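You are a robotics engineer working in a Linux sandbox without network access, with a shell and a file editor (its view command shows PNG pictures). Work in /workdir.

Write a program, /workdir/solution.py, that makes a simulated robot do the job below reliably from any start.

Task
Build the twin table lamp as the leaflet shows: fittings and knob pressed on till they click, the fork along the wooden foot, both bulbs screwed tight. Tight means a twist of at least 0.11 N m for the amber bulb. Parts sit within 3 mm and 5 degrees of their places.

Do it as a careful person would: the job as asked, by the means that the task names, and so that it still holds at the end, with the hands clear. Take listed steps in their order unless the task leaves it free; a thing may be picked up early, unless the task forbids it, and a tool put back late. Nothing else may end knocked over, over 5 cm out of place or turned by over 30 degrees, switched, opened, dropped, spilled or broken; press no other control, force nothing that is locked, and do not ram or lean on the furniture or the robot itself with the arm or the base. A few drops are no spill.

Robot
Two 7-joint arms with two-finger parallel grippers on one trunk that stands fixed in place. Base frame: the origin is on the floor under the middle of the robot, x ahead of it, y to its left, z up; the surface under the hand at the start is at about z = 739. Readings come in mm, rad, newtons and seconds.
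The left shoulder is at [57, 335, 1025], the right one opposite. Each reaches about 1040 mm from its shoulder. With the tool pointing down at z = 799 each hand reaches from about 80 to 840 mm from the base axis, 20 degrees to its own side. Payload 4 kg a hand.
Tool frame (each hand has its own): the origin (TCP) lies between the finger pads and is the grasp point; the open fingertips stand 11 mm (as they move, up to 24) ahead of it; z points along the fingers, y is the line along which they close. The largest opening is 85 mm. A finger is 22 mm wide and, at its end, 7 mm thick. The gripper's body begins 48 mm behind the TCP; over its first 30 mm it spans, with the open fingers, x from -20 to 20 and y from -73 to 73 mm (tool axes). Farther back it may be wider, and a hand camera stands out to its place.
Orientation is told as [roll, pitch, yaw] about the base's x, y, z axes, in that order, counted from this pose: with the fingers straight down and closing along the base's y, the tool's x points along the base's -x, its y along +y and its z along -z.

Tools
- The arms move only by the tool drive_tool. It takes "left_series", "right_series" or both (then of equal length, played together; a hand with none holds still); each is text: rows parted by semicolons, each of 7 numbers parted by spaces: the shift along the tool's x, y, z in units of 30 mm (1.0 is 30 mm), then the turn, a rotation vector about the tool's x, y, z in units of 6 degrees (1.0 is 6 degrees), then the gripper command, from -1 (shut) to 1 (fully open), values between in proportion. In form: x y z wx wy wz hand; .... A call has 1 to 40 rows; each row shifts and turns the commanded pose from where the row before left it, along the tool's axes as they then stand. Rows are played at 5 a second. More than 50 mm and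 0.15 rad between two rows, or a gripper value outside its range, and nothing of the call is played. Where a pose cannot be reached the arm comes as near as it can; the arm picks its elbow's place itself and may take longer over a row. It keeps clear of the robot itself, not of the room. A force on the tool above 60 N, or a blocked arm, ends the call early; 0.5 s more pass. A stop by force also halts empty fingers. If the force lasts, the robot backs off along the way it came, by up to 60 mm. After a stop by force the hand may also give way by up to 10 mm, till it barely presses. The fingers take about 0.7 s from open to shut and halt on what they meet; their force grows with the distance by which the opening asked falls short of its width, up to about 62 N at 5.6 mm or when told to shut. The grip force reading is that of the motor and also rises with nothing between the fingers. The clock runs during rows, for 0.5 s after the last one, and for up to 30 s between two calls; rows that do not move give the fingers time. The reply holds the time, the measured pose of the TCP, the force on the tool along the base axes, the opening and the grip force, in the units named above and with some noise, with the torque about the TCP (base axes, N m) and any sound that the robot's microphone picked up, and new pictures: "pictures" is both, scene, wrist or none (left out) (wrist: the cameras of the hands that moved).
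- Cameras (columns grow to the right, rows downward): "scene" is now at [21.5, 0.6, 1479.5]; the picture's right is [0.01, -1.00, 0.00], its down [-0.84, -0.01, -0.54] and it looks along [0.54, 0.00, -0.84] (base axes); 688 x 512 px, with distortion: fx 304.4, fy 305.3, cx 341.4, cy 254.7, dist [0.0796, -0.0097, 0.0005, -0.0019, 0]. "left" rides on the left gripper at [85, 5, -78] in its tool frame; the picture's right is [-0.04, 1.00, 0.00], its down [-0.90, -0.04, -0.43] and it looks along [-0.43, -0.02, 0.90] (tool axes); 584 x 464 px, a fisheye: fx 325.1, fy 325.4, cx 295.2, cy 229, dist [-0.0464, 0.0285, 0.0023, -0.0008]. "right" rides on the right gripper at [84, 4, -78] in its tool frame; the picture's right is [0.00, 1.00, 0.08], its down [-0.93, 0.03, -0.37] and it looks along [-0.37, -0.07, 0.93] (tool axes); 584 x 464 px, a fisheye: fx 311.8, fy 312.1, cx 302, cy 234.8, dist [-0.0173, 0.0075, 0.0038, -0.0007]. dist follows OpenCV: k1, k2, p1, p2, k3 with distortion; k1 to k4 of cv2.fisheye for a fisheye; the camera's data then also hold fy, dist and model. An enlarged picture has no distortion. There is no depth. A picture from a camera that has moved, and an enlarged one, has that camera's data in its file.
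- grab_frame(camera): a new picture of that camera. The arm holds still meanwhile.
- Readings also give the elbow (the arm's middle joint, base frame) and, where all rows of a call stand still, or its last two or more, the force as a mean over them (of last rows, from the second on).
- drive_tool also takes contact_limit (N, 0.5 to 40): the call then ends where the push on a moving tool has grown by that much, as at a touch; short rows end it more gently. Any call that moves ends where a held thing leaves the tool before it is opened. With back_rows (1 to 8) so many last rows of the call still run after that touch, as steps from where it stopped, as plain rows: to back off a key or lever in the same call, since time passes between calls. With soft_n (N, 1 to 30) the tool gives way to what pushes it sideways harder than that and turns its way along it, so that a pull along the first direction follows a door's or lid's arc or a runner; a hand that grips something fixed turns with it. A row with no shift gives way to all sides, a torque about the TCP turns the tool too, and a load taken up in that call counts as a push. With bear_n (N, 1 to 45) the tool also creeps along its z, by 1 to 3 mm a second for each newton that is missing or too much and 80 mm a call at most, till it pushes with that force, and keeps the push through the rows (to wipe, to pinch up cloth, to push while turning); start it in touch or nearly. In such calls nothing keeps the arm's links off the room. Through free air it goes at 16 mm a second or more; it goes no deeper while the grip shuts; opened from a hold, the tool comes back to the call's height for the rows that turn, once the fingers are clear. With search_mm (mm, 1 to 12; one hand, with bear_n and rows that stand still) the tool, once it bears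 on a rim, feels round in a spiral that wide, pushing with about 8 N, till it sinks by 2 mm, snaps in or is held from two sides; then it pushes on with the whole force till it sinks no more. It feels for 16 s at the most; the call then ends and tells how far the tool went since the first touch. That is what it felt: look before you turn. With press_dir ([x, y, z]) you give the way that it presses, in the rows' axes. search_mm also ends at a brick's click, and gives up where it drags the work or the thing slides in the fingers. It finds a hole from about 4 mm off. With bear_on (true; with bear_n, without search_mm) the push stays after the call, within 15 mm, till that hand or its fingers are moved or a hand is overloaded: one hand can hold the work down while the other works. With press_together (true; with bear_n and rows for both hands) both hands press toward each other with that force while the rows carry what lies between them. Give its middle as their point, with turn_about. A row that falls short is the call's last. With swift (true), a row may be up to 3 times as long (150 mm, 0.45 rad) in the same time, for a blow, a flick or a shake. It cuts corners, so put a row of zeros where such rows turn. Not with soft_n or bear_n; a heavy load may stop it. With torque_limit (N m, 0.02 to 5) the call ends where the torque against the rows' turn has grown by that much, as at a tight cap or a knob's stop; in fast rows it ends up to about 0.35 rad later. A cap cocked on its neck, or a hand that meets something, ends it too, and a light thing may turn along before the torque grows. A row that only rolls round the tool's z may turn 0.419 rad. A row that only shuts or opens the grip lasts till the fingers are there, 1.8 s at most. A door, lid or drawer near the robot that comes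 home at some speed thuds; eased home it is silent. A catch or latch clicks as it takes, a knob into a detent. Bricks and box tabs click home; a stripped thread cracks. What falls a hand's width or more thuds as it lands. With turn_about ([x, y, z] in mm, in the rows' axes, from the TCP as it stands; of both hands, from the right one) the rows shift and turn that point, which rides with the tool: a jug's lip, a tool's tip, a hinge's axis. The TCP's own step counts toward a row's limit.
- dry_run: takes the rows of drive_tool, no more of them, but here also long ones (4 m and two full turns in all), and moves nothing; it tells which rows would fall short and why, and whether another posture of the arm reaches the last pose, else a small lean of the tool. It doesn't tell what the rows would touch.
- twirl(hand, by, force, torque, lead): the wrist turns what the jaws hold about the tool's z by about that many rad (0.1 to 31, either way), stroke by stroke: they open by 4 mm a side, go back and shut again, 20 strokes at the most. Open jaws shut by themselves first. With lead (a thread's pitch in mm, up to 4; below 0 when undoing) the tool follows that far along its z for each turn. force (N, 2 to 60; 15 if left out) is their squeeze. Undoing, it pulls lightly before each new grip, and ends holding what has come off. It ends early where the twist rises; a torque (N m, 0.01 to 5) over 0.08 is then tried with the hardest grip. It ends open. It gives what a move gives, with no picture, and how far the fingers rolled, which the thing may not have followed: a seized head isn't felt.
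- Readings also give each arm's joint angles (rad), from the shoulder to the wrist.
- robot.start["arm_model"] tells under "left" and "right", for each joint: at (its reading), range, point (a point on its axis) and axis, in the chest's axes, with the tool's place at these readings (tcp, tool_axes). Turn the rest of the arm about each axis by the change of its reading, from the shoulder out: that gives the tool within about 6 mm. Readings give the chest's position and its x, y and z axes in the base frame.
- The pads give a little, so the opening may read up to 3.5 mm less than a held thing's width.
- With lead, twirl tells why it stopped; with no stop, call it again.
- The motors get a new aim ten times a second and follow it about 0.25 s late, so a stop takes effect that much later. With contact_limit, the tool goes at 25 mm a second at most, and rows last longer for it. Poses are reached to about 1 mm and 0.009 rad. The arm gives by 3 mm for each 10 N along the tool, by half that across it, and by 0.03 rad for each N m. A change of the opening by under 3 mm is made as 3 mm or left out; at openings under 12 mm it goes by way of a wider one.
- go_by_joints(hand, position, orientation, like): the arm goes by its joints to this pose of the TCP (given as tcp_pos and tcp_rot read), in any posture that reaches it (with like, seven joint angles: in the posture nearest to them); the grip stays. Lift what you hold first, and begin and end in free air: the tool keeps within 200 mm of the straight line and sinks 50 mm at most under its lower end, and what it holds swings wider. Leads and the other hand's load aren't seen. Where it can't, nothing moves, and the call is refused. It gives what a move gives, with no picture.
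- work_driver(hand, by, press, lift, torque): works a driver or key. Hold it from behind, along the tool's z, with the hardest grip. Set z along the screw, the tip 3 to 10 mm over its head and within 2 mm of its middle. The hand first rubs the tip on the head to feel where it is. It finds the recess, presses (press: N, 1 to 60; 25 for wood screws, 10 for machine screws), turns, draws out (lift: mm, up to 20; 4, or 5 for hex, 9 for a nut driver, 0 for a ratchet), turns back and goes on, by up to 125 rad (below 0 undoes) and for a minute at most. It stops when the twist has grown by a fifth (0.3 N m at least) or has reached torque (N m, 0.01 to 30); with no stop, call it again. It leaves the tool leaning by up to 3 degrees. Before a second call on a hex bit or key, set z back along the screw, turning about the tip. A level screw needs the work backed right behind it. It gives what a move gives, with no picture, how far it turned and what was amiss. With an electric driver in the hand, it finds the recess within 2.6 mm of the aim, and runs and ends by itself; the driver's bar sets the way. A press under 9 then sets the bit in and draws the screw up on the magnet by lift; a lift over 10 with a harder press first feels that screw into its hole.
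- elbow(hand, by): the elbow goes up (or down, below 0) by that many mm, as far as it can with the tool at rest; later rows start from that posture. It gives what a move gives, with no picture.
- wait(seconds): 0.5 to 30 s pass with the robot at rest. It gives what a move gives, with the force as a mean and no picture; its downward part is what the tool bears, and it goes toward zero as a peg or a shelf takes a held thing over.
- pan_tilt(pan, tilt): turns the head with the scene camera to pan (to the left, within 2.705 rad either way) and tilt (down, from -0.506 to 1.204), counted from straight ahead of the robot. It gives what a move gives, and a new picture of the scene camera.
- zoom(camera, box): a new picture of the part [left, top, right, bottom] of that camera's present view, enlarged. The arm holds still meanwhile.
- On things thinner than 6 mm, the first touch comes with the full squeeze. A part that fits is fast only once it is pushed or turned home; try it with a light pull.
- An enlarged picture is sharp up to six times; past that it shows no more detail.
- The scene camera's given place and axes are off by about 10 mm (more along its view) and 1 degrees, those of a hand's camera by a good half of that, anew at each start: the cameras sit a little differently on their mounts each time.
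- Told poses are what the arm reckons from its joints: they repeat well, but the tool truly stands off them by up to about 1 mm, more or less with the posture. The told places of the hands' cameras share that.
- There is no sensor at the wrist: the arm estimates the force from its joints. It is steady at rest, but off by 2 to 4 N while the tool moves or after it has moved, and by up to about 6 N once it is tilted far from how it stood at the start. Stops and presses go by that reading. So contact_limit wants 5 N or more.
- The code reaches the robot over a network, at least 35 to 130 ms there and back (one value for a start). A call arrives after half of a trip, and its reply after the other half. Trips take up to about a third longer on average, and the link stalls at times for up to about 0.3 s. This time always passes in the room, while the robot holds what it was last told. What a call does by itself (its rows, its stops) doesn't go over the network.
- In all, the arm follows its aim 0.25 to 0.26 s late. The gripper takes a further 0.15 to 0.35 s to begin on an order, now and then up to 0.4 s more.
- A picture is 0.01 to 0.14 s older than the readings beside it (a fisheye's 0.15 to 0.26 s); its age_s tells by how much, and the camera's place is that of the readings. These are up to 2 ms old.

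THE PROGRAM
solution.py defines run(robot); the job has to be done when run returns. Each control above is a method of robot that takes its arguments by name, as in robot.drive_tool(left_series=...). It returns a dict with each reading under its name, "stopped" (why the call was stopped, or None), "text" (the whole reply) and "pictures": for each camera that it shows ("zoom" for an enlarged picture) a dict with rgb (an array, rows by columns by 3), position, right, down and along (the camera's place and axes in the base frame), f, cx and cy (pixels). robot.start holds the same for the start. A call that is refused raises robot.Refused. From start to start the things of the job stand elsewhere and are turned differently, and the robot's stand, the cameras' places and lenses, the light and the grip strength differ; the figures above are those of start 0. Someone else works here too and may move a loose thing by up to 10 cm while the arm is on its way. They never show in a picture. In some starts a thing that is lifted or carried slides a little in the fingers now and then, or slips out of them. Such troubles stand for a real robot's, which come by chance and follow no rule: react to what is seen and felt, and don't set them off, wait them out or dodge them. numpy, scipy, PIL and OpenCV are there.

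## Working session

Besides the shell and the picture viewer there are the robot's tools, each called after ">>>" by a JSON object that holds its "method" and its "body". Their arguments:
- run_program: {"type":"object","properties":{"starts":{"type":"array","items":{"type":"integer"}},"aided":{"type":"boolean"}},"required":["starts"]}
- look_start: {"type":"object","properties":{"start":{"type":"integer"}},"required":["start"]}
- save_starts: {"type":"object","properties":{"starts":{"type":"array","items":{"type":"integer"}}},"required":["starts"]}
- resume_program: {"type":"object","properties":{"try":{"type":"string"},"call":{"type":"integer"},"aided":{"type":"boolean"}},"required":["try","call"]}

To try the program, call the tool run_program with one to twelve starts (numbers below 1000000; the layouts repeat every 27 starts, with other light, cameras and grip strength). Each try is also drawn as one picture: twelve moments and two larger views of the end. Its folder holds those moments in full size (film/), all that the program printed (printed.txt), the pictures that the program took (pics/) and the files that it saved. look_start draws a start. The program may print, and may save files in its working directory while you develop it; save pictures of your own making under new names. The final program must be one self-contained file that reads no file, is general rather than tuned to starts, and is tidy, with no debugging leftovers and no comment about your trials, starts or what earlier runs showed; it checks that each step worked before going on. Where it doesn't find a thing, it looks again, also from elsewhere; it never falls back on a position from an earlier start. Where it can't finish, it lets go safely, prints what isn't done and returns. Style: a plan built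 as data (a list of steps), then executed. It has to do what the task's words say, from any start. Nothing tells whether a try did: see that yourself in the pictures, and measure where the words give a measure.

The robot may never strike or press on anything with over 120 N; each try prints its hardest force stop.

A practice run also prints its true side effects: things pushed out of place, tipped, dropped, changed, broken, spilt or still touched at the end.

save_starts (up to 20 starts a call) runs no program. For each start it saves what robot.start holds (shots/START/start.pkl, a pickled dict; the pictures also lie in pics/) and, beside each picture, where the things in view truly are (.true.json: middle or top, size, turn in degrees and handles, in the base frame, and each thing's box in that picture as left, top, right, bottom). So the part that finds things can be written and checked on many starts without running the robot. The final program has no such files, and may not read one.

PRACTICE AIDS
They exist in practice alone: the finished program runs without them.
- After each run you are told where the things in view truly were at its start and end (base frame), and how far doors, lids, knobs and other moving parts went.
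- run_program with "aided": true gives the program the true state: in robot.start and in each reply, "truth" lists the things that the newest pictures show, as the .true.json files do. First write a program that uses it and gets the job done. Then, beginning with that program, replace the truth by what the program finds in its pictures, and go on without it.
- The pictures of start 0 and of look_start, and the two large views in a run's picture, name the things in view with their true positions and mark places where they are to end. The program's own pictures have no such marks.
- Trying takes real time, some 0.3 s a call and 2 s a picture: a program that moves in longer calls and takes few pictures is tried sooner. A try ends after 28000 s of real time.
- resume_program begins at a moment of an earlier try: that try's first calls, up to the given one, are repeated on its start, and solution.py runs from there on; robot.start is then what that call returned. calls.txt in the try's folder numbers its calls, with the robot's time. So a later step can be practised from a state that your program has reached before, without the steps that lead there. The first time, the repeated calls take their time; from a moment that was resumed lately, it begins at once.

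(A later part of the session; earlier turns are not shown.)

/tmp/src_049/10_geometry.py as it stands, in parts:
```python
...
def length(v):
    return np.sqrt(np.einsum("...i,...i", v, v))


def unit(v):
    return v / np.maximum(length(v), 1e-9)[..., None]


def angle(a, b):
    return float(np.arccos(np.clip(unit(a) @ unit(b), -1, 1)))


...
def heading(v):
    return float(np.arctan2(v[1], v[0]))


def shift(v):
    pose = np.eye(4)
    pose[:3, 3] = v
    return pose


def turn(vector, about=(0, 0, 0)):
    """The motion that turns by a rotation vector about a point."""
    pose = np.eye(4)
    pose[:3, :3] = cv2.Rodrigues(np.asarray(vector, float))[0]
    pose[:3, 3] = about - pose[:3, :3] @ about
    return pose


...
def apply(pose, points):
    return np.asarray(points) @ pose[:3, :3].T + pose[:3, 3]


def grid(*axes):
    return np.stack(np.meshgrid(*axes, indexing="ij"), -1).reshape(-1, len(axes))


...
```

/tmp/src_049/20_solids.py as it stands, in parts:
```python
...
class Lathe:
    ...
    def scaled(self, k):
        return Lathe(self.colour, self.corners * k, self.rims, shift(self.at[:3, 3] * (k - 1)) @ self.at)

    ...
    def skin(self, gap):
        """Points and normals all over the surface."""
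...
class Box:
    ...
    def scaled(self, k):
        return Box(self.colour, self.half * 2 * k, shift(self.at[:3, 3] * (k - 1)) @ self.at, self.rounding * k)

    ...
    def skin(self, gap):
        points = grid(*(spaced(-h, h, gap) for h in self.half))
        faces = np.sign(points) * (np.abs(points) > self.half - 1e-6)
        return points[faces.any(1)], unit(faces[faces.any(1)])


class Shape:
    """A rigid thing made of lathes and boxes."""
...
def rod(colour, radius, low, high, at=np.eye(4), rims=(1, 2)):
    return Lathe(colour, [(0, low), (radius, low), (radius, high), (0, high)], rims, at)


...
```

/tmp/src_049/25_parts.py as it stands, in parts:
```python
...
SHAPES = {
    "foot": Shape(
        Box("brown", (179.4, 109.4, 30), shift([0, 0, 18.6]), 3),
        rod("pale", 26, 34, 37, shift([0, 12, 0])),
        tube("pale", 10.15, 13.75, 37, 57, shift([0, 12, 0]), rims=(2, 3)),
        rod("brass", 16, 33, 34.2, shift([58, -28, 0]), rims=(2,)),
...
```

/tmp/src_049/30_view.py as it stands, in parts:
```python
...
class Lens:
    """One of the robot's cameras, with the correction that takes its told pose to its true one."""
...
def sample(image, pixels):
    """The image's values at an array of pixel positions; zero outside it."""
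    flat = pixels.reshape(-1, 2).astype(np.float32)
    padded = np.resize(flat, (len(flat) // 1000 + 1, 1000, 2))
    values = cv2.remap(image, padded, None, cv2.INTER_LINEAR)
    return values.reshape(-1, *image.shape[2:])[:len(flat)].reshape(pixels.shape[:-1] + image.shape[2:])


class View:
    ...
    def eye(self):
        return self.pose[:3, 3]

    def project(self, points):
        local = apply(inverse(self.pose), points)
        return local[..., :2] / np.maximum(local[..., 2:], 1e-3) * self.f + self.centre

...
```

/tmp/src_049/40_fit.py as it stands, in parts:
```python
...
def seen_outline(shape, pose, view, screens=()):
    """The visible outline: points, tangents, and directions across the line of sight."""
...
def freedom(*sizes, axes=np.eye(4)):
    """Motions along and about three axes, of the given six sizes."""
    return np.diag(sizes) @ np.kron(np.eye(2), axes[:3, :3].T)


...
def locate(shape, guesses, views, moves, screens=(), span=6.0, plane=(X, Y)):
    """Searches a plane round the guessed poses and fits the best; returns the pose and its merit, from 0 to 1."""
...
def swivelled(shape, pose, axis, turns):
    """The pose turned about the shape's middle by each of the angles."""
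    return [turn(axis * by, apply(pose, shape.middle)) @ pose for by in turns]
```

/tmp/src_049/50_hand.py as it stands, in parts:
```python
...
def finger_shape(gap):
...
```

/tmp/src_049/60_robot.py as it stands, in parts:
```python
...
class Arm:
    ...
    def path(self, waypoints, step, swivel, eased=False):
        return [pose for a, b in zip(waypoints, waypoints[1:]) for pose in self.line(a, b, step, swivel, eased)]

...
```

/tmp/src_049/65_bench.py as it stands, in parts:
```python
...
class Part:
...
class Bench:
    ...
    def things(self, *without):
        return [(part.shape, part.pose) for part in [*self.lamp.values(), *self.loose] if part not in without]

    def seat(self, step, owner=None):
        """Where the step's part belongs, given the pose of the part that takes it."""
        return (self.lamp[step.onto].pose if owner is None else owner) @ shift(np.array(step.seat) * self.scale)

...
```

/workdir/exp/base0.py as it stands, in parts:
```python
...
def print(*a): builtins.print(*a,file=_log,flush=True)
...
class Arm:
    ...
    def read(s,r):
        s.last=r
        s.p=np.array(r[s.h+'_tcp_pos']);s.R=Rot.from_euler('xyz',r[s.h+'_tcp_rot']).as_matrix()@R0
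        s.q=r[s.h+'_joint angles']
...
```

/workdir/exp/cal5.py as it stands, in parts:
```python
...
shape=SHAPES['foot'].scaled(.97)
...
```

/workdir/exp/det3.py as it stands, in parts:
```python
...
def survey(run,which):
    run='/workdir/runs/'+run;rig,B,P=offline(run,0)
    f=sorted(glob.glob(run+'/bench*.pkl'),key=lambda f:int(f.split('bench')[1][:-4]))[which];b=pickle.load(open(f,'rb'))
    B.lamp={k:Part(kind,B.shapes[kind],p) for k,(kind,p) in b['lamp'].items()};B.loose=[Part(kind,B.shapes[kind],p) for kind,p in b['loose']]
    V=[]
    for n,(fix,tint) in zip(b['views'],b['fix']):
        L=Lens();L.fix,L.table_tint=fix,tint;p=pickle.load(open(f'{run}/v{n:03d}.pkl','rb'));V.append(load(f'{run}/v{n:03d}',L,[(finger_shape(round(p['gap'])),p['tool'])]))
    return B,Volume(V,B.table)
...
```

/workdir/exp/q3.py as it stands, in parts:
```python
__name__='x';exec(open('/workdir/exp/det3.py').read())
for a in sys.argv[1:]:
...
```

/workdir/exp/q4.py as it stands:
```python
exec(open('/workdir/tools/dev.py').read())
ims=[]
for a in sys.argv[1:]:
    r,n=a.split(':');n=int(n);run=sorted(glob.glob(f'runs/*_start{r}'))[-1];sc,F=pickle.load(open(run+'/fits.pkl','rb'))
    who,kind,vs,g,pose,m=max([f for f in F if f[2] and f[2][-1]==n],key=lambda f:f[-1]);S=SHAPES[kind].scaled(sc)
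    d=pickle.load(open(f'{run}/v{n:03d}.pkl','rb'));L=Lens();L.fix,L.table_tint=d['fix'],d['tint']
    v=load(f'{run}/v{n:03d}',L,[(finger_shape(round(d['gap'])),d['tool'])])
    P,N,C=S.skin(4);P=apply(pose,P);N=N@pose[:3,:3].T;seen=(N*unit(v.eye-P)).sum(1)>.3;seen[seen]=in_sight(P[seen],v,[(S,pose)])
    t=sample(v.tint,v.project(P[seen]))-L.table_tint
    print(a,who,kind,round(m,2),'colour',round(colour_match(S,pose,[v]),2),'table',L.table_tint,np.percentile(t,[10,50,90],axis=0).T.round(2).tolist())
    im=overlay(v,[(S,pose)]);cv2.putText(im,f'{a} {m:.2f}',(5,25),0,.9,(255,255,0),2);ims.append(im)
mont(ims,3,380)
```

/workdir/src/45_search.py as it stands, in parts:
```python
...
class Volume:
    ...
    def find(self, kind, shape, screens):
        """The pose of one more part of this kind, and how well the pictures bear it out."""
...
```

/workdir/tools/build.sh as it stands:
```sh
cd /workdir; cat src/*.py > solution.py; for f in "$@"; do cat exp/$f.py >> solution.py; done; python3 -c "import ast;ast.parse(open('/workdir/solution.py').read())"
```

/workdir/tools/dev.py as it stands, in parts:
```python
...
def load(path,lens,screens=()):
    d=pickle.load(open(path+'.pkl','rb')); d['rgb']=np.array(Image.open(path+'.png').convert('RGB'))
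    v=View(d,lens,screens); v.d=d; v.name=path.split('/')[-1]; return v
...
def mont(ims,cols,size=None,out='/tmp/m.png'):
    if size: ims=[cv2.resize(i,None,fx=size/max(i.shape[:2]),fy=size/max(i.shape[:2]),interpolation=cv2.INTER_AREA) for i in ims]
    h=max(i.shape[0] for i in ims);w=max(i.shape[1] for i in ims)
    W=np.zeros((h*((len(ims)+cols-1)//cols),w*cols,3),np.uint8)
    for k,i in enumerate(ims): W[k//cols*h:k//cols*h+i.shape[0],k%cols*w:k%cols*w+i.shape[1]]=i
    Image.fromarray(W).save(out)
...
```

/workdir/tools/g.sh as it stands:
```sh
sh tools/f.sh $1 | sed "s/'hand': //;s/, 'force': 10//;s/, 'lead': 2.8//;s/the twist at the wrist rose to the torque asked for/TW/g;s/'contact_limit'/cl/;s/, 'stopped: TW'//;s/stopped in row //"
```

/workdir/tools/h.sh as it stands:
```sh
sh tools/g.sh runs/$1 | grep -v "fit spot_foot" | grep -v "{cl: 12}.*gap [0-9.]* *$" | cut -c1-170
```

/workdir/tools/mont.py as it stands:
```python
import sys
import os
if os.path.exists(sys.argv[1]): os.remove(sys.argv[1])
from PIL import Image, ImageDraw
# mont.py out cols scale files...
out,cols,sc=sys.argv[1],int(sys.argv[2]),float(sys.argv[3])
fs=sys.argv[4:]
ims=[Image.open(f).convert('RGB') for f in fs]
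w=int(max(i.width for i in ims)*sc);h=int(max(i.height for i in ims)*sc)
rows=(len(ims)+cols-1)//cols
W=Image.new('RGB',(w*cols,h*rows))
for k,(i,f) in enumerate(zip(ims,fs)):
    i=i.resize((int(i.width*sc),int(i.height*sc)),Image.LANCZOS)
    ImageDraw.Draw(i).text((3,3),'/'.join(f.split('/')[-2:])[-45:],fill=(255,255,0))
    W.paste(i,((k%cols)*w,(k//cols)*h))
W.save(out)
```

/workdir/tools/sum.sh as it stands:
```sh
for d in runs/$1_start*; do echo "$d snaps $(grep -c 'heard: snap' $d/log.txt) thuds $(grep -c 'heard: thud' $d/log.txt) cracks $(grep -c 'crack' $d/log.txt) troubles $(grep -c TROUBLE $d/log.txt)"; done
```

View /tmp/m.png

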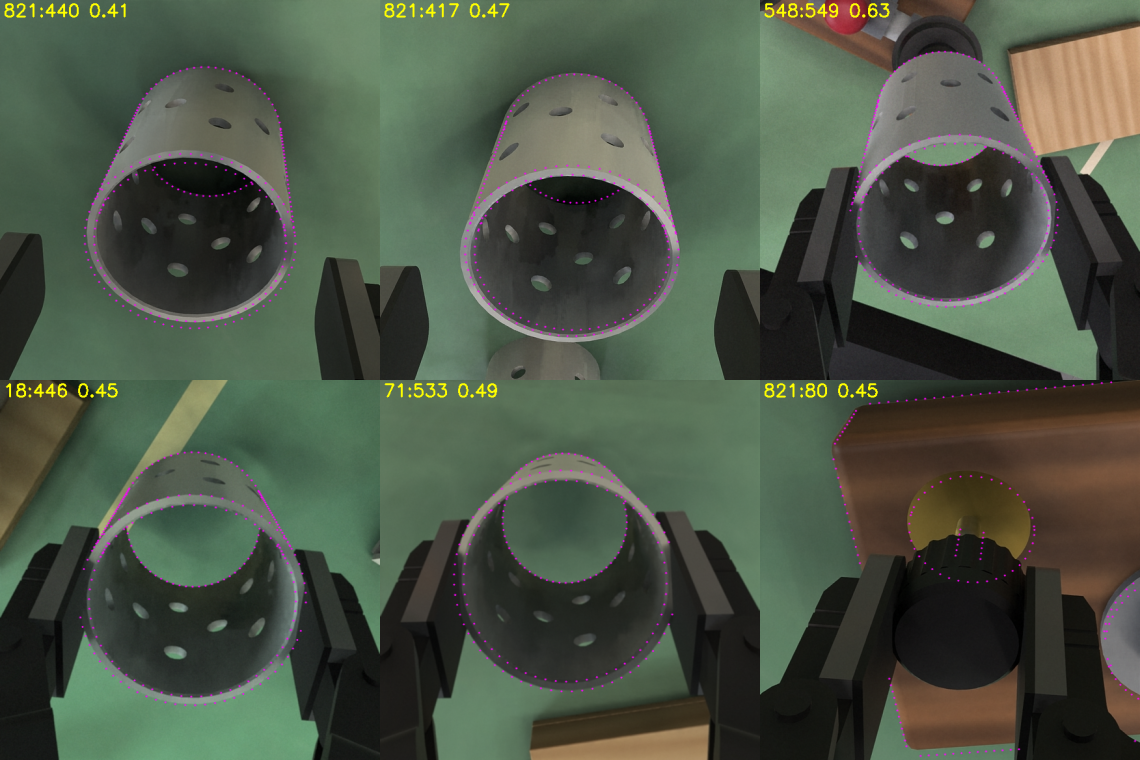

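```bash
cd /workdir && cp -r src /tmp/src_051 && cat > exp/q6.py <<'EOF'
# merit of the true part and of the best false one
__name__='x';exec(open('/workdir/exp/det3.py').read())
for a in sys.argv[1:]:
    B,vol=survey(sorted(glob.glob(f'runs/*_start{a}'))[-1][5:],0);o=[]
    for kind in ('shade','stem','fork','cap'):
        S=B.shapes[kind];mine=[p for p in B.loose if p.kind==kind]
        p,m=vol.find(kind,S,B.things(*mine));off=min(length(apply(p,S.middle)-q.middle)+20*angle(p[:3,2],q.pose[:3,2]) for q in mine)
        o.append(f"{kind} {m:.2f}{'!%d'%off if off>4 else ''}/{vol.find(kind,S,B.things())[1]:.2f}")
    print(a,*o,flush=True)
EOF
A="821 820 548 18 71"; B="823 544 296 272 24"
(OMP_NUM_THREADS=1 python exp/q6.py $A > /tmp/a.txt 2>&1 & OMP_NUM_THREADS=1 python exp/q6.py $B > /tmp/b.txt 2>&1; wait); cat /tmp/a.txt /tmp/b.txt > /tmp/before.txt
python tools/sub.py <<'EOF'
@@@ src/40_fit.py
<<<<
    """The share of the shape's visible surface that has its colour in the pictures."""
    points, normals, colours = shape.skin(4 if shape.radius < 50 else 7)
====
    """The share of the shape's visible surface that has its colour in the pictures; a bore is too dark to count."""
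    points, normals, colours = shape.skin(4 if shape.radius < 50 else 7)
    outside = (unit(points[:, :2]) * normals[:, :2]).sum(1) > -0.99
>>>>
<<<<
        seen = (normals * unit(view.eye - points)).sum(1) > 0.3
====
        seen = outside & ((normals * unit(view.eye - points)).sum(1) > 0.3)
>>>>
@@@ src/65_bench.py
<<<<
        guesses = swivelled(self.shape, guess, Z, (0, -0.1, 0.1) if self.has_heading else (0,))
        rays = [unit(self.middle - view.eye) for view in views]
        if len(rays) == 1 and rays[0][2] > -0.2:  # seen from the side, its height shows but its distance does not
            axes = turn(Z * heading(rays[0]))
            moves = freedom(0.3, 4, 4, 0, 0, 0, axes=axes)
            return locate(self.shape, guesses, views, moves, screens, plane=axes[:3, 1:3].T)
====
        if len(views) == 1 and unit(self.middle - views[0].eye)[2] > -0.2:
            return self.locate_from_side(guess, views[0], screens)
        guesses = swivelled(self.shape, guess, Z, (0, -0.1, 0.1) if self.has_heading else (0,))
>>>>
<<<<
                return other
        return pose, merit
====
                return other
        return pose, merit

    def locate_from_side(self, guess, view, screens):
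        """From the side its distance does not show, but its height does, and so does the play in its seat."""
        middle, leans = apply(guess, self.shape.middle), (0, -0.04, 0.04)
        axes = turn(Z * heading(middle - view.eye))
        guesses = [turn(lean, middle) @ guess for lean in grid(leans, leans, [0])]
        moves = freedom(0.5, 4, 4, 0.03, 0.03, 0, axes=axes)
        pose, merit = locate(self.shape, guesses, [view], moves, screens, plane=axes[:3, 1:3].T)
        return shift(apply(pose, self.shape.middle) - middle) @ guess, merit
>>>>
EOF
grep -n -A4 "^def unit" src/10_geometry.py
(OMP_NUM_THREADS=1 python exp/q6.py $A > /tmp/a.txt 2>&1 & OMP_NUM_THREADS=1 python exp/q6.py $B > /tmp/b.txt 2>&1; wait); cat /tmp/a.txt /tmp/b.txt | paste -d'|' /tmp/before.txt -
```

```text
11:def unit(v):
12-    return v / np.maximum(length(v), 1e-9)[..., None]
13-
14-
15-def angle(a, b):
821 shade 0.62/0.35 stem 0.70/0.45 fork 0.69/0.22 cap 0.58/0.23|821 shade 0.62/0.35 stem 0.71/0.45 fork 0.69/0.22 cap 0.58/0.23
820 shade 0.83/0.23 stem 0.69/0.31 fork 0.79/0.45 cap 0.69/0.35|820 shade 0.83/0.22 stem 0.69/0.32 fork 0.79/0.45 cap 0.69/0.35
548 shade 0.82/0.23 stem 0.83/0.35 fork 0.75/0.25 cap 0.81/0.30|548 shade 0.86/0.23 stem 0.84/0.35 fork 0.75/0.25 cap 0.81/0.30
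18 shade 0.82/0.28 stem 0.72/0.41 fork 0.76/0.19 cap 0.62/0.29|18 shade 0.83/0.29 stem 0.74/0.41 fork 0.76/0.19 cap 0.62/0.29
71 shade 0.81/0.30 stem 0.64/0.37 fork 0.62/0.24 cap 0.48/0.20|71 shade 0.82/0.31 stem 0.65/0.37 fork 0.62/0.24 cap 0.48/0.20
823 shade 0.82/0.23 stem 0.74/0.33 fork 0.75/0.18 cap 0.56/0.22|823 shade 0.82/0.23 stem 0.76/0.33 fork 0.75/0.18 cap 0.56/0.22
544 shade 0.75/0.39 stem 0.74/0.42 fork 0.73/0.31 cap 0.80/0.28|544 shade 0.78/0.39 stem 0.76/0.42 fork 0.73/0.31 cap 0.80/0.28
296 shade 0.76/0.29 stem 0.73/0.44 fork 0.83/0.21 cap 0.63/0.29|296 shade 0.78/0.29 stem 0.73/0.44 fork 0.84/0.21 cap 0.63/0.29
272 shade 0.78/0.33 stem 0.77/0.37 fork 0.79/0.26 cap 0.65/0.24|272 shade 0.78/0.33 stem 0.79/0.37 fork 0.79/0.26 cap 0.65/0.24
24 shade 0.91/0.24 stem 0.79/0.48 fork 0.82/0.30 cap 0.77/0.29|24 shade 0.92/0.24 stem 0.83/0.48 fork 0.82/0.30 cap 0.77/0.29
```

```bash
cd /workdir && OMP_NUM_THREADS=1 python exp/q4.py 821:440 821:417 548:549 18:446 71:533 821:80 | cut -c1-50; cat > exp/q5.py <<'EOF'
exec(open('/workdir/tools/dev.py').read())
R=[]
for run in sorted(glob.glob('runs/04[2489]*')+glob.glob('runs/05*')):
    if not os.path.exists(run+'/fits.pkl'): continue
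    sc,F=pickle.load(open(run+'/fits.pkl','rb'));S=SHAPES['holder'].scaled(sc)
    for who,kind,ns,g,pose,m in F:
        if who=='sight' and kind=='holder':
            d=pickle.load(open(f'{run}/v{ns[0]:03d}.pkl','rb'));L=Lens();L.fix,L.table_tint=d['fix'],d['tint']
            ray=unit(apply(g,S.middle)-np.array(d['position']))
            if ray[2]<-0.2: continue
            v=load(f'{run}/v{ns[0]:03d}',L,[(finger_shape(round(d['gap'])),d['tool'])])
            scr=[(Shape(rod('pale',13.7*sc,-6,13.7*sc)),g)];t=time.time()
            p,mm=Part('holder',S,g).locate(g,[v],scr,0.3)
            R.append((round(mm,2),round(m,2),round(length((p-pose)[:3,3]),1),run[14:],ns[0],round(time.time()-t,2)))
R.sort();print(len(R),[tuple(map(str,r)) for r in R[:6]]);print(sorted(r[2] for r in R)[-5:]);print([tuple(map(str,r)) for r in R if r[3]=='820'])
EOF
OMP_NUM_THREADS=1 python exp/q5.py; cat > exp/q7.py <<'EOF'
exec(open('/workdir/tools/dev.py').read())
import json
ims=[]
seen={}
for run in sorted(glob.glob('runs/04[2489]*')+glob.glob('runs/05*')):
    seen[int(run.split('start')[1])%27]=run
print(sorted(seen))
for k,run in sorted(seen.items()):
    im=np.array(Image.open(sorted(glob.glob(run+'/film/*'))[11]).convert('RGB'))
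    ims.append(cv2.resize(im[90:220,220:440],None,fx=1,fy=1))
mont(ims,5)
EOF
python exp/q7.py; ls runs/051_start820/pics | head -5; ls runs | head -12 | tr '\n' ' '
```

```text
821:440 sight shade 0.41 colour 0.83 table [-0.21 
821:417 sight shade 0.47 colour 0.99 table [-0.22 
548:549 sight_load shade 0.63 colour 0.83 table [-
18:446 sight_load shade 0.45 colour 0.66 table [-0
71:533 sight_load shade 0.49 colour 0.59 table [-0
821:80 sight_seat foot 0.45 colour 0.51 table [-0.
135 [('0.63', '0.66', '0.8', '824', '379', '0.14'), ('0.63', '0.68', '0.8', '821', '321', '0.15'), ('0.64', '0.65', '0.6', '821', '388', '0.15'), ('0.66', '0.64', '0.7', '824', '377', '0.25'), ('0.66', '0.66', '0.1', '293', '513', '0.24'), ('0.68', '0.62', '0.6', '821', '319', '0.24')]
[np.float64(0.9), np.float64(1.1), np.float64(1.1), np.float64(1.3), np.float64(1.4)]
[('0.77', '0.38', '0.5', '820', '513', '0.13'), ('0.79', '0.48', '1.4', '820', '579', '0.14'), ('0.8', '0.41', '1.3', '820', '581', '0.14'), ('0.8', '0.66', '0.9', '820', '318', '0.24'), ('0.83', '0.67', '0.9', '820', '320', '0.14')]
[0, 1, 2, 3, 4, 5, 6, 7, 8, 9, 10, 11, 12, 13, 14, 15, 17, 18, 19, 20, 21, 22, 23, 24, 25, 26]
000_left.json
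000_left.png
000_right.json
000_right.png
000_scene.json
002_start4 003_start4 004_start1 005_start4 006_start4 007_start4 008_start4 009_start4 010_start4 011_start4 012_start4 013_start0 
```

```bash
cd /workdir && ls runs/002_start4 runs/002_start4/pics runs/003_start4/pics runs/004_start1/pics | head -50 | tr '\n' ' '; python tools/mont.py /tmp/m.png 6 0.3 $(ls runs/002_start4/pics/*zoom*.png | head -3) runs/051_start820/v0{07,09,11,13,15,17,20,22,24}.png
```

```text
runs/002_start4: calls.txt film film.png leaf.png leafa.png leafb.png leafc.png leafd.png pics printed.txt solution.py  runs/002_start4/pics: 000_left.json 000_left.png 000_right.json 000_right.png 000_scene.json 000_scene.png 001_zoom.json 001_zoom.png 002_zoom.json 002_zoom.png 003_zoom.json 003_zoom.png 004_zoom.json 004_zoom.png 005_zoom.json 005_zoom.png  runs/003_start4/pics: 000_left.json 000_left.png 000_right.json 000_right.png 000_scene.json 000_scene.png 001_zoom.json 001_zoom.png 002_zoom.json 002_zoom.png 003_zoom.json 003_zoom.png 004_zoom.json 004_zoom.png 005_zoom.json 005_zoom.png 006_zoom.json 006_zoom.png 
```

View /tmp/m.png

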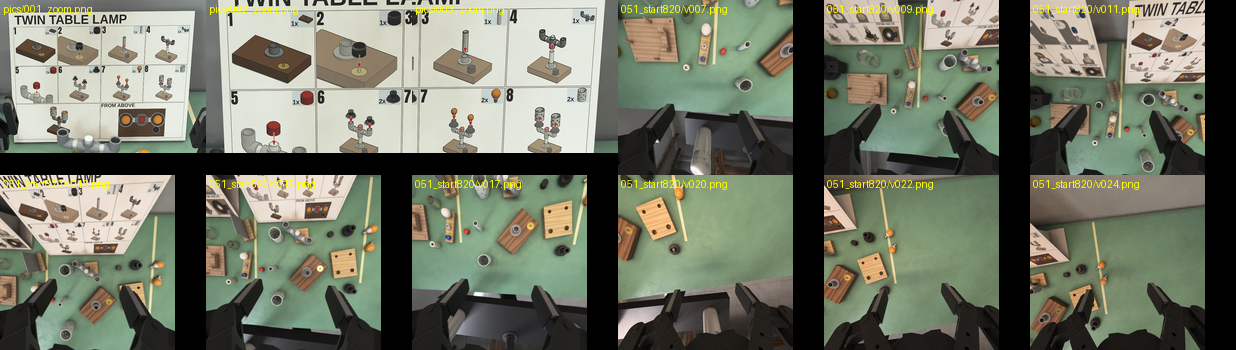

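```bash
cd /workdir && cat > exp/q7.py <<'EOF'
exec(open('/workdir/tools/dev.py').read())
ref=np.array(Image.open('runs/002_start4/pics/001_zoom.png').convert('RGB'));sift=cv2.SIFT_create();k0,d0=sift.detectAndCompute(ref,None)
seen={};ims=[]
for run in sorted(glob.glob('runs/03*')+glob.glob('runs/04[2489]*')+glob.glob('runs/05*')):
    if glob.glob(run+'/v01*.png'): seen[int(run.split('start')[1])%27]=run
for k,run in sorted(seen.items()):
    best=(0,np.zeros((10,10,3),np.uint8))
    for f in sorted(glob.glob(run+'/v0[0-2]*.png')):
        v=load(f[:-4],Lens())
        if v.eye[0]<600: continue
        a,b=np.meshgrid(np.arange(500,-500,-.8),np.arange(400,-100,-.8))
        P=np.dstack([850+b*.55,a,739+b*.83]);im=sample(v.rgb,v.project(P)).copy()
        k1,d1=sift.detectAndCompute(im,None)
        if d1 is None or len(k1)<10: continue
        M=[m for m,n in cv2.BFMatcher().knnMatch(d1,d0,k=2) if m.distance<.75*n.distance]
        if len(M)<10: continue
        H,inl=cv2.findHomography(np.float32([k1[m.queryIdx].pt for m in M]),np.float32([k0[m.trainIdx].pt for m in M]),cv2.RANSAC,4)
        if H is None or inl.sum()<25: continue
        w=cv2.warpPerspective(im,H,ref.shape[1::-1])[80:350,30:650];s=(w.sum(2)>0).mean()+inl.sum()/2000
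        if s>best[0]: best=(s,w)
    im=cv2.resize(best[1],(330,144),interpolation=cv2.INTER_AREA);cv2.putText(im,str(k),(22,16),0,.6,(0,0,255),2);ims.append(im)
mont(ims,4);print(len(ims))
EOF
OMP_NUM_THREADS=1 python exp/q7.py
```

```text
26
```

View /tmp/m.png

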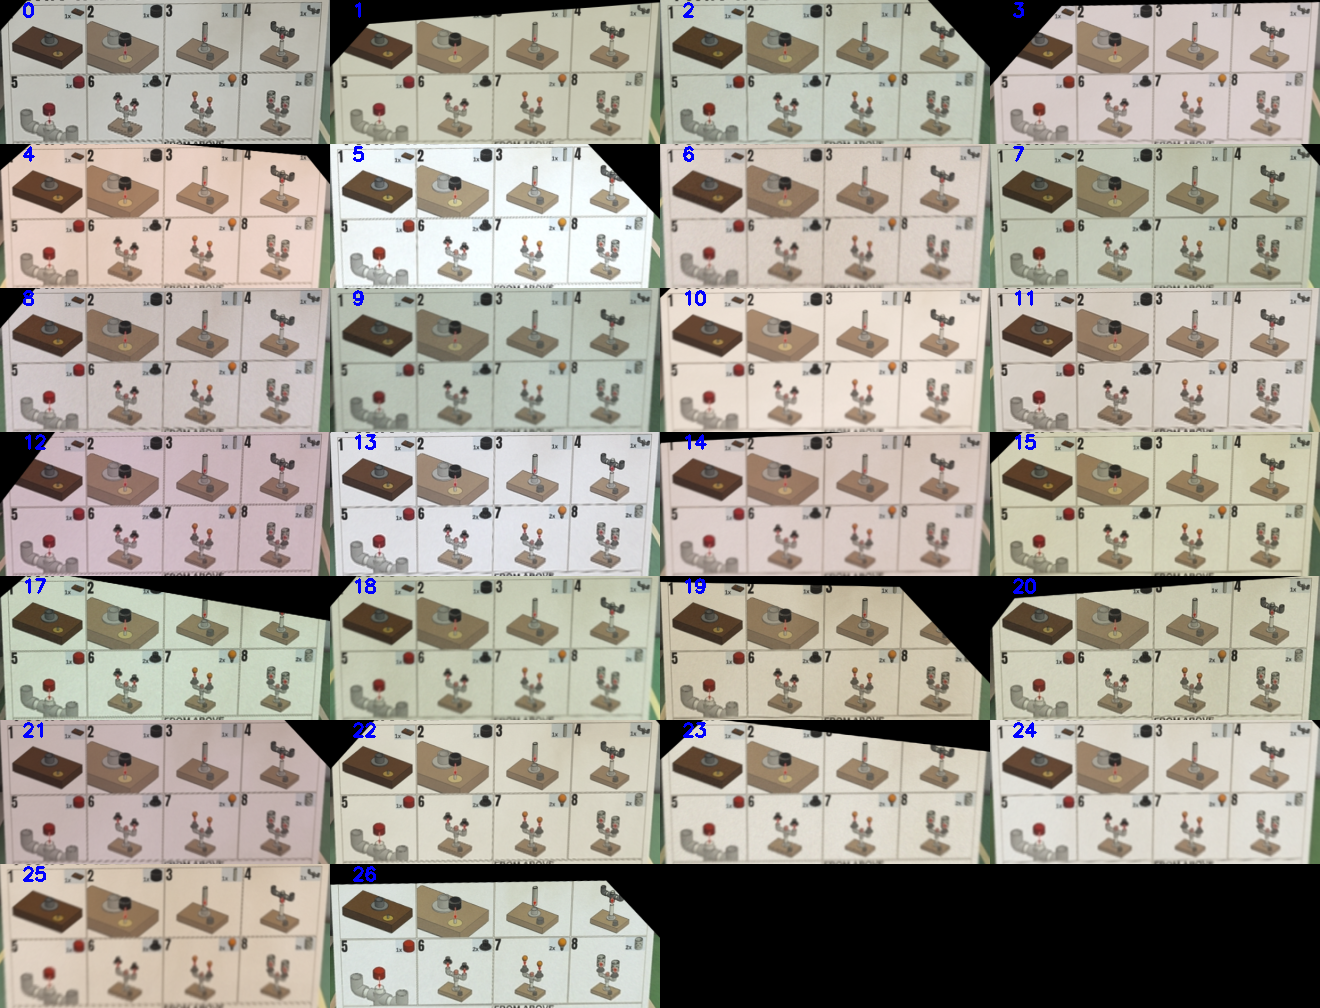

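```bash
cd /workdir && sh tools/build.sh dbg; awk 'length>120' src/*.py | head; python -c "import ast;ast.parse(open('solution.py').read())"
```

```text
(no output)
```

>>> {"method": "run_program", "body": {"starts": [1095,1096,1097,1098,1099,1100]}}

```text
start 1095: the program ran to its end; ended at 1179 s after 535 calls; force stops 0; side effects: none; picture: runs/052_start1095/film.png
truly, at the start (base frame, mm): wooden lamp foot middle [575.0, 91.0, 776.0], turned -100.0 degrees; drilled pipe shade middle [438.0, 147.0, 782.0], turned -162.0 degrees; drilled pipe shade middle [743.0, 337.0, 782.0], turned 154.0 degrees; black dimmer knob middle [686.0, 227.0, 757.0], turned 7.0 degrees; white stem pipe middle [527.0, 229.0, 787.0], turned -62.0 degrees; grey pipe fork middle [758.0, 155.0, 794.0], turned -122.0 degrees; red end cap middle [555.0, 374.0, 758.0], turned 50.0 degrees; black lamp holder middle [762.0, -99.0, 771.0], turned 123.0 degrees; amber bulb middle [477.0, -29.0, 762.0], turned -81.0 degrees; black lamp holder middle [665.0, -188.0, 771.0], turned -4.0 degrees; amber bulb middle [702.0, 37.0, 762.0], turned 70.0 degrees; blue gland nut middle [545.0, 426.0, 772.0], turned -88.0 degrees; white cable gland middle [595.0, 428.0, 768.0], turned -88.0 degrees; drilled parts block middle [595.0, 428.0, 760.0], turned -88.0 degrees; opal bulb middle [648.0, 431.0, 780.0], turned -88.0 degrees; cream lamp holder middle [526.0, 515.0, 767.0], turned -98.0 degrees
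truly, at the end (base frame, mm): wooden lamp foot middle [513.0, 31.0, 776.0], turned -101.0 degrees; drilled pipe shade middle [514.0, -29.0, 943.0], turned -177.0 degrees; drilled pipe shade middle [536.0, 87.0, 943.0], turned -132.0 degrees; black dimmer knob middle [477.0, -18.0, 790.0], turned -9.0 degrees; white stem pipe middle [525.0, 29.0, 822.0], turned -79.0 degrees; grey pipe fork middle [525.0, 29.0, 874.0], turned -100.0 degrees; red end cap middle [525.0, 29.0, 899.0], turned -115.0 degrees; black lamp holder middle [535.0, 87.0, 916.0], turned 152.0 degrees; amber bulb middle [514.0, -29.0, 952.0], turned -115.0 degrees; black lamp holder middle [514.0, -29.0, 916.0], turned 9.0 degrees; amber bulb middle [535.0, 87.0, 952.0], turned -74.0 degrees; cream lamp holder middle [526.0, 515.0, 767.0], turned -98.0 degrees; blue gland nut middle [545.0, 426.0, 772.0], turned -88.0 degrees; silver reflector cone middle [615.0, 522.0, 763.0], turned 78.0 degrees; white cable gland middle [595.0, 428.0, 768.0], turned -88.0 degrees; drilled parts block middle [595.0, 428.0, 760.0], turned -88.0 degrees
The lamp is built.

start 1096: the program ran to its end; ended at 1107 s after 482 calls; force stops 0; side effects: none; picture: runs/052_start1096/film.png
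truly, at the start (base frame, mm): wooden lamp foot middle [504.0, 3.0, 773.0], turned 65.0 degrees; drilled pipe shade middle [603.0, 209.0, 779.0], turned 30.0 degrees; drilled pipe shade middle [693.0, 285.0, 779.0], turned -14.0 degrees; black dimmer knob middle [509.0, 208.0, 754.0], turned 23.0 degrees; white stem pipe middle [507.0, 128.0, 784.0], turned -122.0 degrees; grey pipe fork middle [690.0, 55.0, 797.0], turned -65.0 degrees; red end cap middle [771.0, -170.0, 755.0], turned -87.0 degrees; black lamp holder middle [506.0, -300.0, 768.0], turned 5.0 degrees; amber bulb middle [709.0, -64.0, 759.0], turned 152.0 degrees; black lamp holder middle [496.0, -157.0, 768.0], turned -162.0 degrees; amber bulb middle [633.0, -288.0, 759.0], turned -130.0 degrees; blue gland nut middle [513.0, 311.0, 769.0], turned -72.0 degrees; white cable gland middle [560.0, 327.0, 765.0], turned -72.0 degrees; opal bulb middle [611.0, 343.0, 777.0], turned -72.0 degrees; drilled parts block middle [560.0, 327.0, 757.0], turned -72.0 degrees; cream lamp holder middle [471.0, 389.0, 765.0], turned -31.0 degrees
truly, at the end (base frame, mm): wooden lamp foot middle [503.0, 3.0, 773.0], turned 65.0 degrees; drilled pipe shade middle [518.0, 61.0, 941.0], turned 9.0 degrees; drilled pipe shade middle [468.0, -45.0, 941.0], turned 0.0 degrees; black dimmer knob middle [551.0, 42.0, 788.0], turned 22.0 degrees; white stem pipe middle [493.0, 8.0, 819.0], turned -122.0 degrees; grey pipe fork middle [493.0, 8.0, 871.0], turned -115.0 degrees; red end cap middle [493.0, 8.0, 897.0], turned -57.0 degrees; black lamp holder middle [468.0, -46.0, 914.0], turned 40.0 degrees; amber bulb middle [468.0, -46.0, 950.0], turned -74.0 degrees; black lamp holder middle [518.0, 62.0, 914.0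], turned -151.0 degrees; amber bulb middle [518.0, 62.0, 949.0], turned -155.0 degrees; cream lamp holder middle [471.0, 389.0, 765.0], turned -31.0 degrees; slim shade jar middle [688.0, 534.0, 790.0], turned -30.0 degrees; black lamp body middle [614.0, 721.0, 804.0], turned -97.0 degrees; silver reflector cone middle [561.0, 410.0, 760.0], turned 124.0 degrees; opal bulb middle [611.0, 343.0, 777.0], turned -72.0 degrees
The lamp is built.

start 1097: the program ran to its end; ended at 1148 s after 490 calls; force stops 0; side effects: none; picture: runs/052_start1097/film.png
truly, at the start (base frame, mm): wooden lamp foot middle [658.0, 18.0, 761.0], turned -87.0 degrees; drilled pipe shade middle [548.0, 236.0, 767.0], turned -77.0 degrees; drilled pipe shade middle [785.0, -91.0, 767.0], turned 117.0 degrees; black dimmer knob middle [646.0, 152.0, 743.0], turned 64.0 degrees; white stem pipe middle [634.0, 242.0, 772.0], turned -126.0 degrees; grey pipe fork middle [738.0, 239.0, 779.0], turned 22.0 degrees; red end cap middle [368.0, 86.0, 744.0], turned 167.0 degrees; black lamp holder middle [459.0, -95.0, 757.0], turned -51.0 degrees; amber bulb middle [784.0, -211.0, 748.0], turned -5.0 degrees; black lamp holder middle [484.0, 78.0, 757.0], turned -171.0 degrees; amber bulb middle [567.0, -50.0, 748.0], turned -38.0 degrees; four-hole block middle [646.0, -175.0, 744.0], turned -67.0 degrees; blue gland nut middle [508.0, 360.0, 758.0], turned -95.0 degrees; white cable gland middle [556.0, 356.0, 754.0], turned -95.0 degrees; opal bulb middle [607.0, 351.0, 765.0], turned -95.0 degrees; drilled parts block middle [556.0, 356.0, 746.0], turned -95.0 degrees
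truly, at the end (base frame, mm): wooden lamp foot middle [628.0, 68.0, 761.0], turned -87.0 degrees; drilled pipe shade middle [642.0, 11.0, 924.0], turned -93.0 degrees; drilled pipe shade middle [636.0, 126.0, 924.0], turned 146.0 degrees; black dimmer knob middle [604.0, 12.0, 775.0], turned 33.0 degrees; white stem pipe middle [639.0, 68.0, 806.0], turned -126.0 degrees; grey pipe fork middle [639.0, 68.0, 857.0], turned -87.0 degrees; red end cap middle [639.0, 68.0, 881.0], turned -121.0 degrees; black lamp holder middle [636.0, 126.0, 898.0], turned -21.0 degrees; amber bulb middle [642.0, 11.0, 932.0], turned -21.0 degrees; black lamp holder middle [642.0, 11.0, 898.0], turned -171.0 degrees; amber bulb middle [636.0, 126.0, 932.0], turned 70.0 degrees; cream lamp holder middle [501.0, 432.0, 753.0], turned -73.0 degrees; slim shade jar middle [699.0, 534.0, 778.0], turned -103.0 degrees; blue gland nut middle [508.0, 360.0, 758.0], turned -95.0 degrees; silver reflector cone middle [637.0, 460.0, 751.0], turned 100.0 degrees; white cable gland middle [556.0, 356.0, 754.0], turned -95.0 degrees
The lamp is built.

start 1098: the program ran to its end; ended at 1099 s after 478 calls; force stops 0; side effects: none; picture: runs/052_start1098/film.png
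truly, at the start (base frame, mm): wooden lamp foot middle [579.0, -62.0, 773.0], turned -89.0 degrees; drilled pipe shade middle [428.0, -154.0, 780.0], turned -55.0 degrees; drilled pipe shade middle [775.0, 208.0, 780.0], turned 174.0 degrees; black dimmer knob middle [426.0, 183.0, 755.0], turned 122.0 degrees; white stem pipe middle [468.0, 22.0, 784.0], turned -79.0 degrees; grey pipe fork middle [729.0, -26.0, 792.0], turned 92.0 degrees; red end cap middle [650.0, 182.0, 756.0], turned -130.0 degrees; black lamp holder middle [801.0, -334.0, 769.0], turned 5.0 degrees; amber bulb middle [760.0, -209.0, 760.0], turned -59.0 degrees; black lamp holder middle [511.0, -252.0, 769.0], turned 143.0 degrees; amber bulb middle [708.0, -128.0, 760.0], turned -33.0 degrees; blue gland nut middle [493.0, 255.0, 770.0], turned -117.0 degrees; opal bulb middle [585.0, 208.0, 778.0], turned -117.0 degrees; white cable gland middle [538.0, 232.0, 766.0], turned -117.0 degrees; drilled parts block middle [538.0, 232.0, 757.0], turned -117.0 degrees; cream lamp holder middle [451.0, 340.0, 765.0], turned -61.0 degrees
truly, at the end (base frame, mm): wooden lamp foot middle [579.0, -62.0, 773.0], turned -90.0 degrees; drilled pipe shade middle [590.0, -122.0, 942.0], turned -70.0 degrees; drilled pipe shade middle [589.0, -2.0, 942.0], turned 115.0 degrees; black dimmer knob middle [552.0, -118.0, 788.0], turned 91.0 degrees; white stem pipe middle [590.0, -62.0, 820.0], turned -95.0 degrees; grey pipe fork middle [590.0, -62.0, 873.0], turned 90.0 degrees; red end cap middle [590.0, -62.0, 898.0], turned -174.0 degrees; black lamp holder middle [590.0, -2.0, 915.0], turned 35.0 degrees; amber bulb middle [590.0, -122.0, 951.0], turned 168.0 degrees; black lamp holder middle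 [590.0, -122.0, 915.0], turned 157.0 degrees; amber bulb middle [590.0, -2.0, 951.0], turned 85.0 degrees; black lamp body middle [638.0, 700.0, 804.0], turned -131.0 degrees; cream lamp holder middle [451.0, 340.0, 765.0], turned -61.0 degrees; slim shade jar middle [674.0, 378.0, 793.0], turned -99.0 degrees; silver reflector cone middle [559.0, 315.0, 762.0], turned 65.0 degrees; blue gland nut middle [493.0, 255.0, 770.0], turned -117.0 degrees
The lamp is built.

start 1099: the program ran to its end; ended at 1199 s after 492 calls; force stops 0; side effects: none; picture: runs/052_start1099/film.png
truly, at the start (base frame, mm): wooden lamp foot middle [579.0, -25.0, 765.0], turned -76.0 degrees; drilled pipe shade middle [419.0, 247.0, 771.0], turned 132.0 degrees; drilled pipe shade middle [679.0, 189.0, 771.0], turned 12.0 degrees; black dimmer knob middle [466.0, 52.0, 748.0], turned 38.0 degrees; white stem pipe middle [518.0, 106.0, 776.0], turned -100.0 degrees; grey pipe fork middle [740.0, -9.0, 783.0], turned 172.0 degrees; red end cap middle [740.0, 200.0, 748.0], turned 160.0 degrees; black lamp holder middle [708.0, -183.0, 761.0], turned 177.0 degrees; amber bulb middle [466.0, -64.0, 752.0], turned -119.0 degrees; black lamp holder middle [465.0, -177.0, 761.0], turned -14.0 degrees; amber bulb middle [793.0, -254.0, 752.0], turned -23.0 degrees; blue gland nut middle [539.0, 253.0, 762.0], turned -50.0 degrees; white cable gland middle [576.0, 283.0, 758.0], turned -50.0 degrees; opal bulb middle [615.0, 316.0, 770.0], turned -50.0 degrees; drilled parts block middle [576.0, 283.0, 750.0], turned -50.0 degrees; cream lamp holder middle [499.0, 414.0, 758.0], turned -100.0 degrees
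truly, at the end (base frame, mm): wooden lamp foot middle [535.0, 24.0, 765.0], turned -80.0 degrees; drilled pipe shade middle [556.0, -29.0, 928.0], turned 102.0 degrees; drilled pipe shade middle [536.0, 82.0, 928.0], turned -4.0 degrees; black dimmer knob middle [519.0, -33.0, 780.0], turned 18.0 degrees; white stem pipe middle [546.0, 26.0, 810.0], turned -119.0 degrees; grey pipe fork middle [546.0, 26.0, 861.0], turned 101.0 degrees; red end cap middle [546.0, 26.0, 885.0], turned 96.0 degrees; black lamp holder middle [536.0, 82.0, 902.0], turned -167.0 degrees; amber bulb middle [536.0, 82.0, 936.0], turned -31.0 degrees; black lamp holder middle [557.0, -30.0, 902.0], turned -2.0 degrees; amber bulb middle [556.0, -30.0, 936.0], turned 146.0 degrees; cream lamp holder middle [499.0, 414.0, 758.0], turned -100.0 degrees; slim shade jar middle [685.0, 447.0, 787.0], turned -53.0 degrees; silver reflector cone middle [596.0, 416.0, 756.0], turned 82.0 degrees; black lamp body middle [638.0, 739.0, 795.0], turned -64.0 degrees; opal bulb middle [615.0, 316.0, 770.0], turned -50.0 degrees
The lamp is built.

start 1100: the program ran to its end; ended at 1157 s after 515 calls; force stops 0; side effects: none; picture: runs/052_start1100/film.png
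truly, at the start (base frame, mm): wooden lamp foot middle [612.0, -121.0, 764.0], turned -108.0 degrees; drilled pipe shade middle [516.0, 66.0, 770.0], turned 137.0 degrees; drilled pipe shade middle [497.0, -152.0, 770.0], turned 22.0 degrees; black dimmer knob middle [644.0, -9.0, 746.0], turned 91.0 degrees; white stem pipe middle [537.0, -52.0, 774.0], turned -62.0 degrees; grey pipe fork middle [783.0, -71.0, 787.0], turned -73.0 degrees; red end cap middle [704.0, -121.0, 747.0], turned 141.0 degrees; black lamp holder middle [461.0, -279.0, 759.0], turned 144.0 degrees; amber bulb middle [743.0, -198.0, 751.0], turned -30.0 degrees; black lamp holder middle [494.0, -392.0, 759.0], turned 124.0 degrees; amber bulb middle [792.0, -300.0, 751.0], turned 19.0 degrees; four-hole block middle [673.0, -351.0, 746.0], turned -133.0 degrees; blue gland nut middle [551.0, 197.0, 760.0], turned -102.0 degrees; white cable gland middle [598.0, 187.0, 757.0], turned -102.0 degrees; drilled parts block middle [598.0, 187.0, 748.0], turned -102.0 degrees; opal bulb middle [648.0, 176.0, 768.0], turned -102.0 degrees
truly, at the end (base frame, mm): wooden lamp foot middle [612.0, -120.0, 764.0], turned -108.0 degrees; drilled pipe shade middle [604.0, -177.0, 925.0], turned 107.0 degrees; drilled pipe shade middle [640.0, -69.0, 925.0], turned 82.0 degrees; black dimmer knob middle [570.0, -163.0, 778.0], turned 47.0 degrees; white stem pipe middle [622.0, -124.0, 808.0], turned -76.0 degrees; grey pipe fork middle [622.0, -124.0, 859.0], turned -109.0 degrees; red end cap middle [622.0, -124.0, 883.0], turned -174.0 degrees; black lamp holder middle [604.0, -178.0, 900.0], turned 144.0 degrees; amber bulb middle [640.0, -70.0, 934.0], turned 36.0 degrees; black lamp holder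 middle [640.0, -70.0, 899.0], turned -86.0 degrees; amber bulb middle [604.0, -178.0, 934.0], turned 30.0 degrees; black lamp body middle [790.0, 559.0, 793.0], turned -66.0 degrees; four-hole block middle [673.0, -351.0, 746.0], turned -133.0 degrees; cream lamp holder middle [624.0, 285.0, 756.0], turned -103.0 degrees
second shade: the shade is not where it was
The lamp is built.
```

```bash
cd /workdir; sh tools/sum.sh 052; sh tools/h.sh 052_start1100 | grep -B3 -A6 TROUBLE | cut -c1-130; sh tools/build.sh; cp -r src /tmp/src_052; wc -l solution.py; awk 'length>120' solution.py | wc -l; python -m pyflakes solution.py 2>&1 | head; python -m pycodestyle --max-line-length=120 solution.py 2>&1 | head -5; python - <<'EOF'
import ast,re,collections
s=open('/workdir/solution.py').read();t=ast.parse(s)
names=collections.Counter(re.findall(r'[A-Za-z_]\w*',re.sub(r'""".*?"""|#[^\n]*','',s,flags=re.S)))
defs=set()
for n in ast.walk(t):
    if isinstance(n,(ast.FunctionDef,ast.ClassDef)): defs.add(n.name)
    elif isinstance(n,ast.Name) and isinstance(n.ctx,ast.Store): defs.add(n.id)
    elif isinstance(n,ast.Attribute) and isinstance(n.ctx,ast.Store): defs.add(n.attr)
    elif isinstance(n,ast.alias): defs.add((n.asname or n.name).split('.')[0])
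print('used once:',[d for d in defs if names[d]<2])
for f in ast.walk(t):
    if isinstance(f,ast.FunctionDef):
        loads={n.id for n in ast.walk(f) if isinstance(n,ast.Name) and isinstance(n.ctx,ast.Load)}
        un=[a.arg for a in f.args.args if a.arg not in loads]+[n.id for n in ast.walk(f) if isinstance(n,ast.Name) and isinstance(n.ctx,ast.Store) and n.id not in loads and n.id!='_']
        if un: print(f.name,un)
print(max((f.end_lineno-f.lineno,f.name) for f in ast.walk(t) if isinstance(f,ast.FunctionDef)))
EOF
grep -n -i "open(\|pickle\|truth\|debug\|trial\|print(\|imwrite\|sleep\|todo" solution.py; grep -n "  # " solution.py | grep -i "run\|start\|seen in\|was "
```

```text
runs/052_start1095 snaps 6 thuds 0 cracks 0 troubles 0
runs/052_start1096 snaps 6 thuds 0 cracks 0 troubles 0
runs/052_start1097 snaps 6 thuds 0 cracks 0 troubles 0
runs/052_start1098 snaps 6 thuds 0 cracks 0 troubles 0
runs/052_start1099 snaps 6 thuds 0 cracks 0 troubles 0
runs/052_start1100 snaps 6 thuds 0 cracks 0 troubles 1
way 361 right cost 0.9 width 52 lean 8 8 [496.2 -152.9 803.4] [639.2 -70.5 959. ]
fit sight shade [415] d [-0.2 -0.6 -0. ] rot [0. -0. 0.] m 0.80
fit sight shade [417] d [-2.3 1.2 0. ] rot [0. -0. 0.] m 0.01
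TROUBLE the shade is not where it was
fit fit foot [480, 461] d [0.4 0. 0. ] rot [0. 0. 0.2] m 0.63
fit follow ? [480, 463] d [-0. 0.3 0. ] rot [0. 0. -0.5] m 0.71
fit update shade [463, 449] d [2.3 0.1 3.7] rot [0.4 -0.2 -0. ] m 0.15
way 273 right cost 0.9 width 52 lean 8 8 [510.6 -235.8 803.4] [639.9 -70.3 959. ]
fit sight shade [492] d [-0.5 -0.4 -0. ] rot [0. 0. -0.] m 0.79
fit sight shade [494] d [-0.2 -0. -0. ] rot [0. 0. -0.] m 0.86
2262 solution.py
0
python3.13: No module named pyflakes
python3.13: No module named pycodestyle
used once: ['run']
match_edges ['tangents']
hunches ['column', 'column']
cloud ['self']
sight_load ['self']
(31, 'calibrate')
2056:                print(f"{step.name}: {moved}")
2248:                print(f"{step.name}: {trouble}")
2262:    print("Not done: " + "; ".join(faults) if faults else "The lamp is built.")
```

```bash
cd /workdir && python tools/sub.py <<'EOF'
@@@ src/40_fit.py
<<<<
    points, tangents, across = seen_outline(shape, pose, view, screens)
====
    points, _, across = seen_outline(shape, pose, view, screens)
>>>>
@@@ src/70_planner.py
<<<<
    def cloud(self, hold):
====
    @staticmethod
    def cloud(hold):
>>>>
@@@ src/80_builder.py
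<<<<
    def sight_load(self, arm):
====
    @staticmethod
    def sight_load(arm):
>>>>
EOF
sh tools/build.sh; python -c "import solution; print(solution.run)"; md5sum solution.py; cp solution.py /tmp/solution_clean_053.py; sed -n 15,24p solution.py; tail -5 solution.py
```

```text
<function run at 0x7f19e4a59da0>
8d87166644a3d424babf9da9b68f0517  solution.py
from scipy import ndimage
from scipy.optimize import least_squares
from scipy.spatial import ConvexHull
from scipy.spatial.transform import Rotation

# ---------------------------------------------------------------- the plan

@dataclass(frozen=True)
class Step:
    action: str         # the method of Builder that does the step
        builder.clear_hands()
    except Trouble as trouble:
        builder.doubts.append(f"the hands are not clear, since {trouble}")
    faults = [f"{step.action} {step.name}" for step in undone] + builder.doubts
    print("Not done: " + "; ".join(faults) if faults else "The lamp is built.")
```

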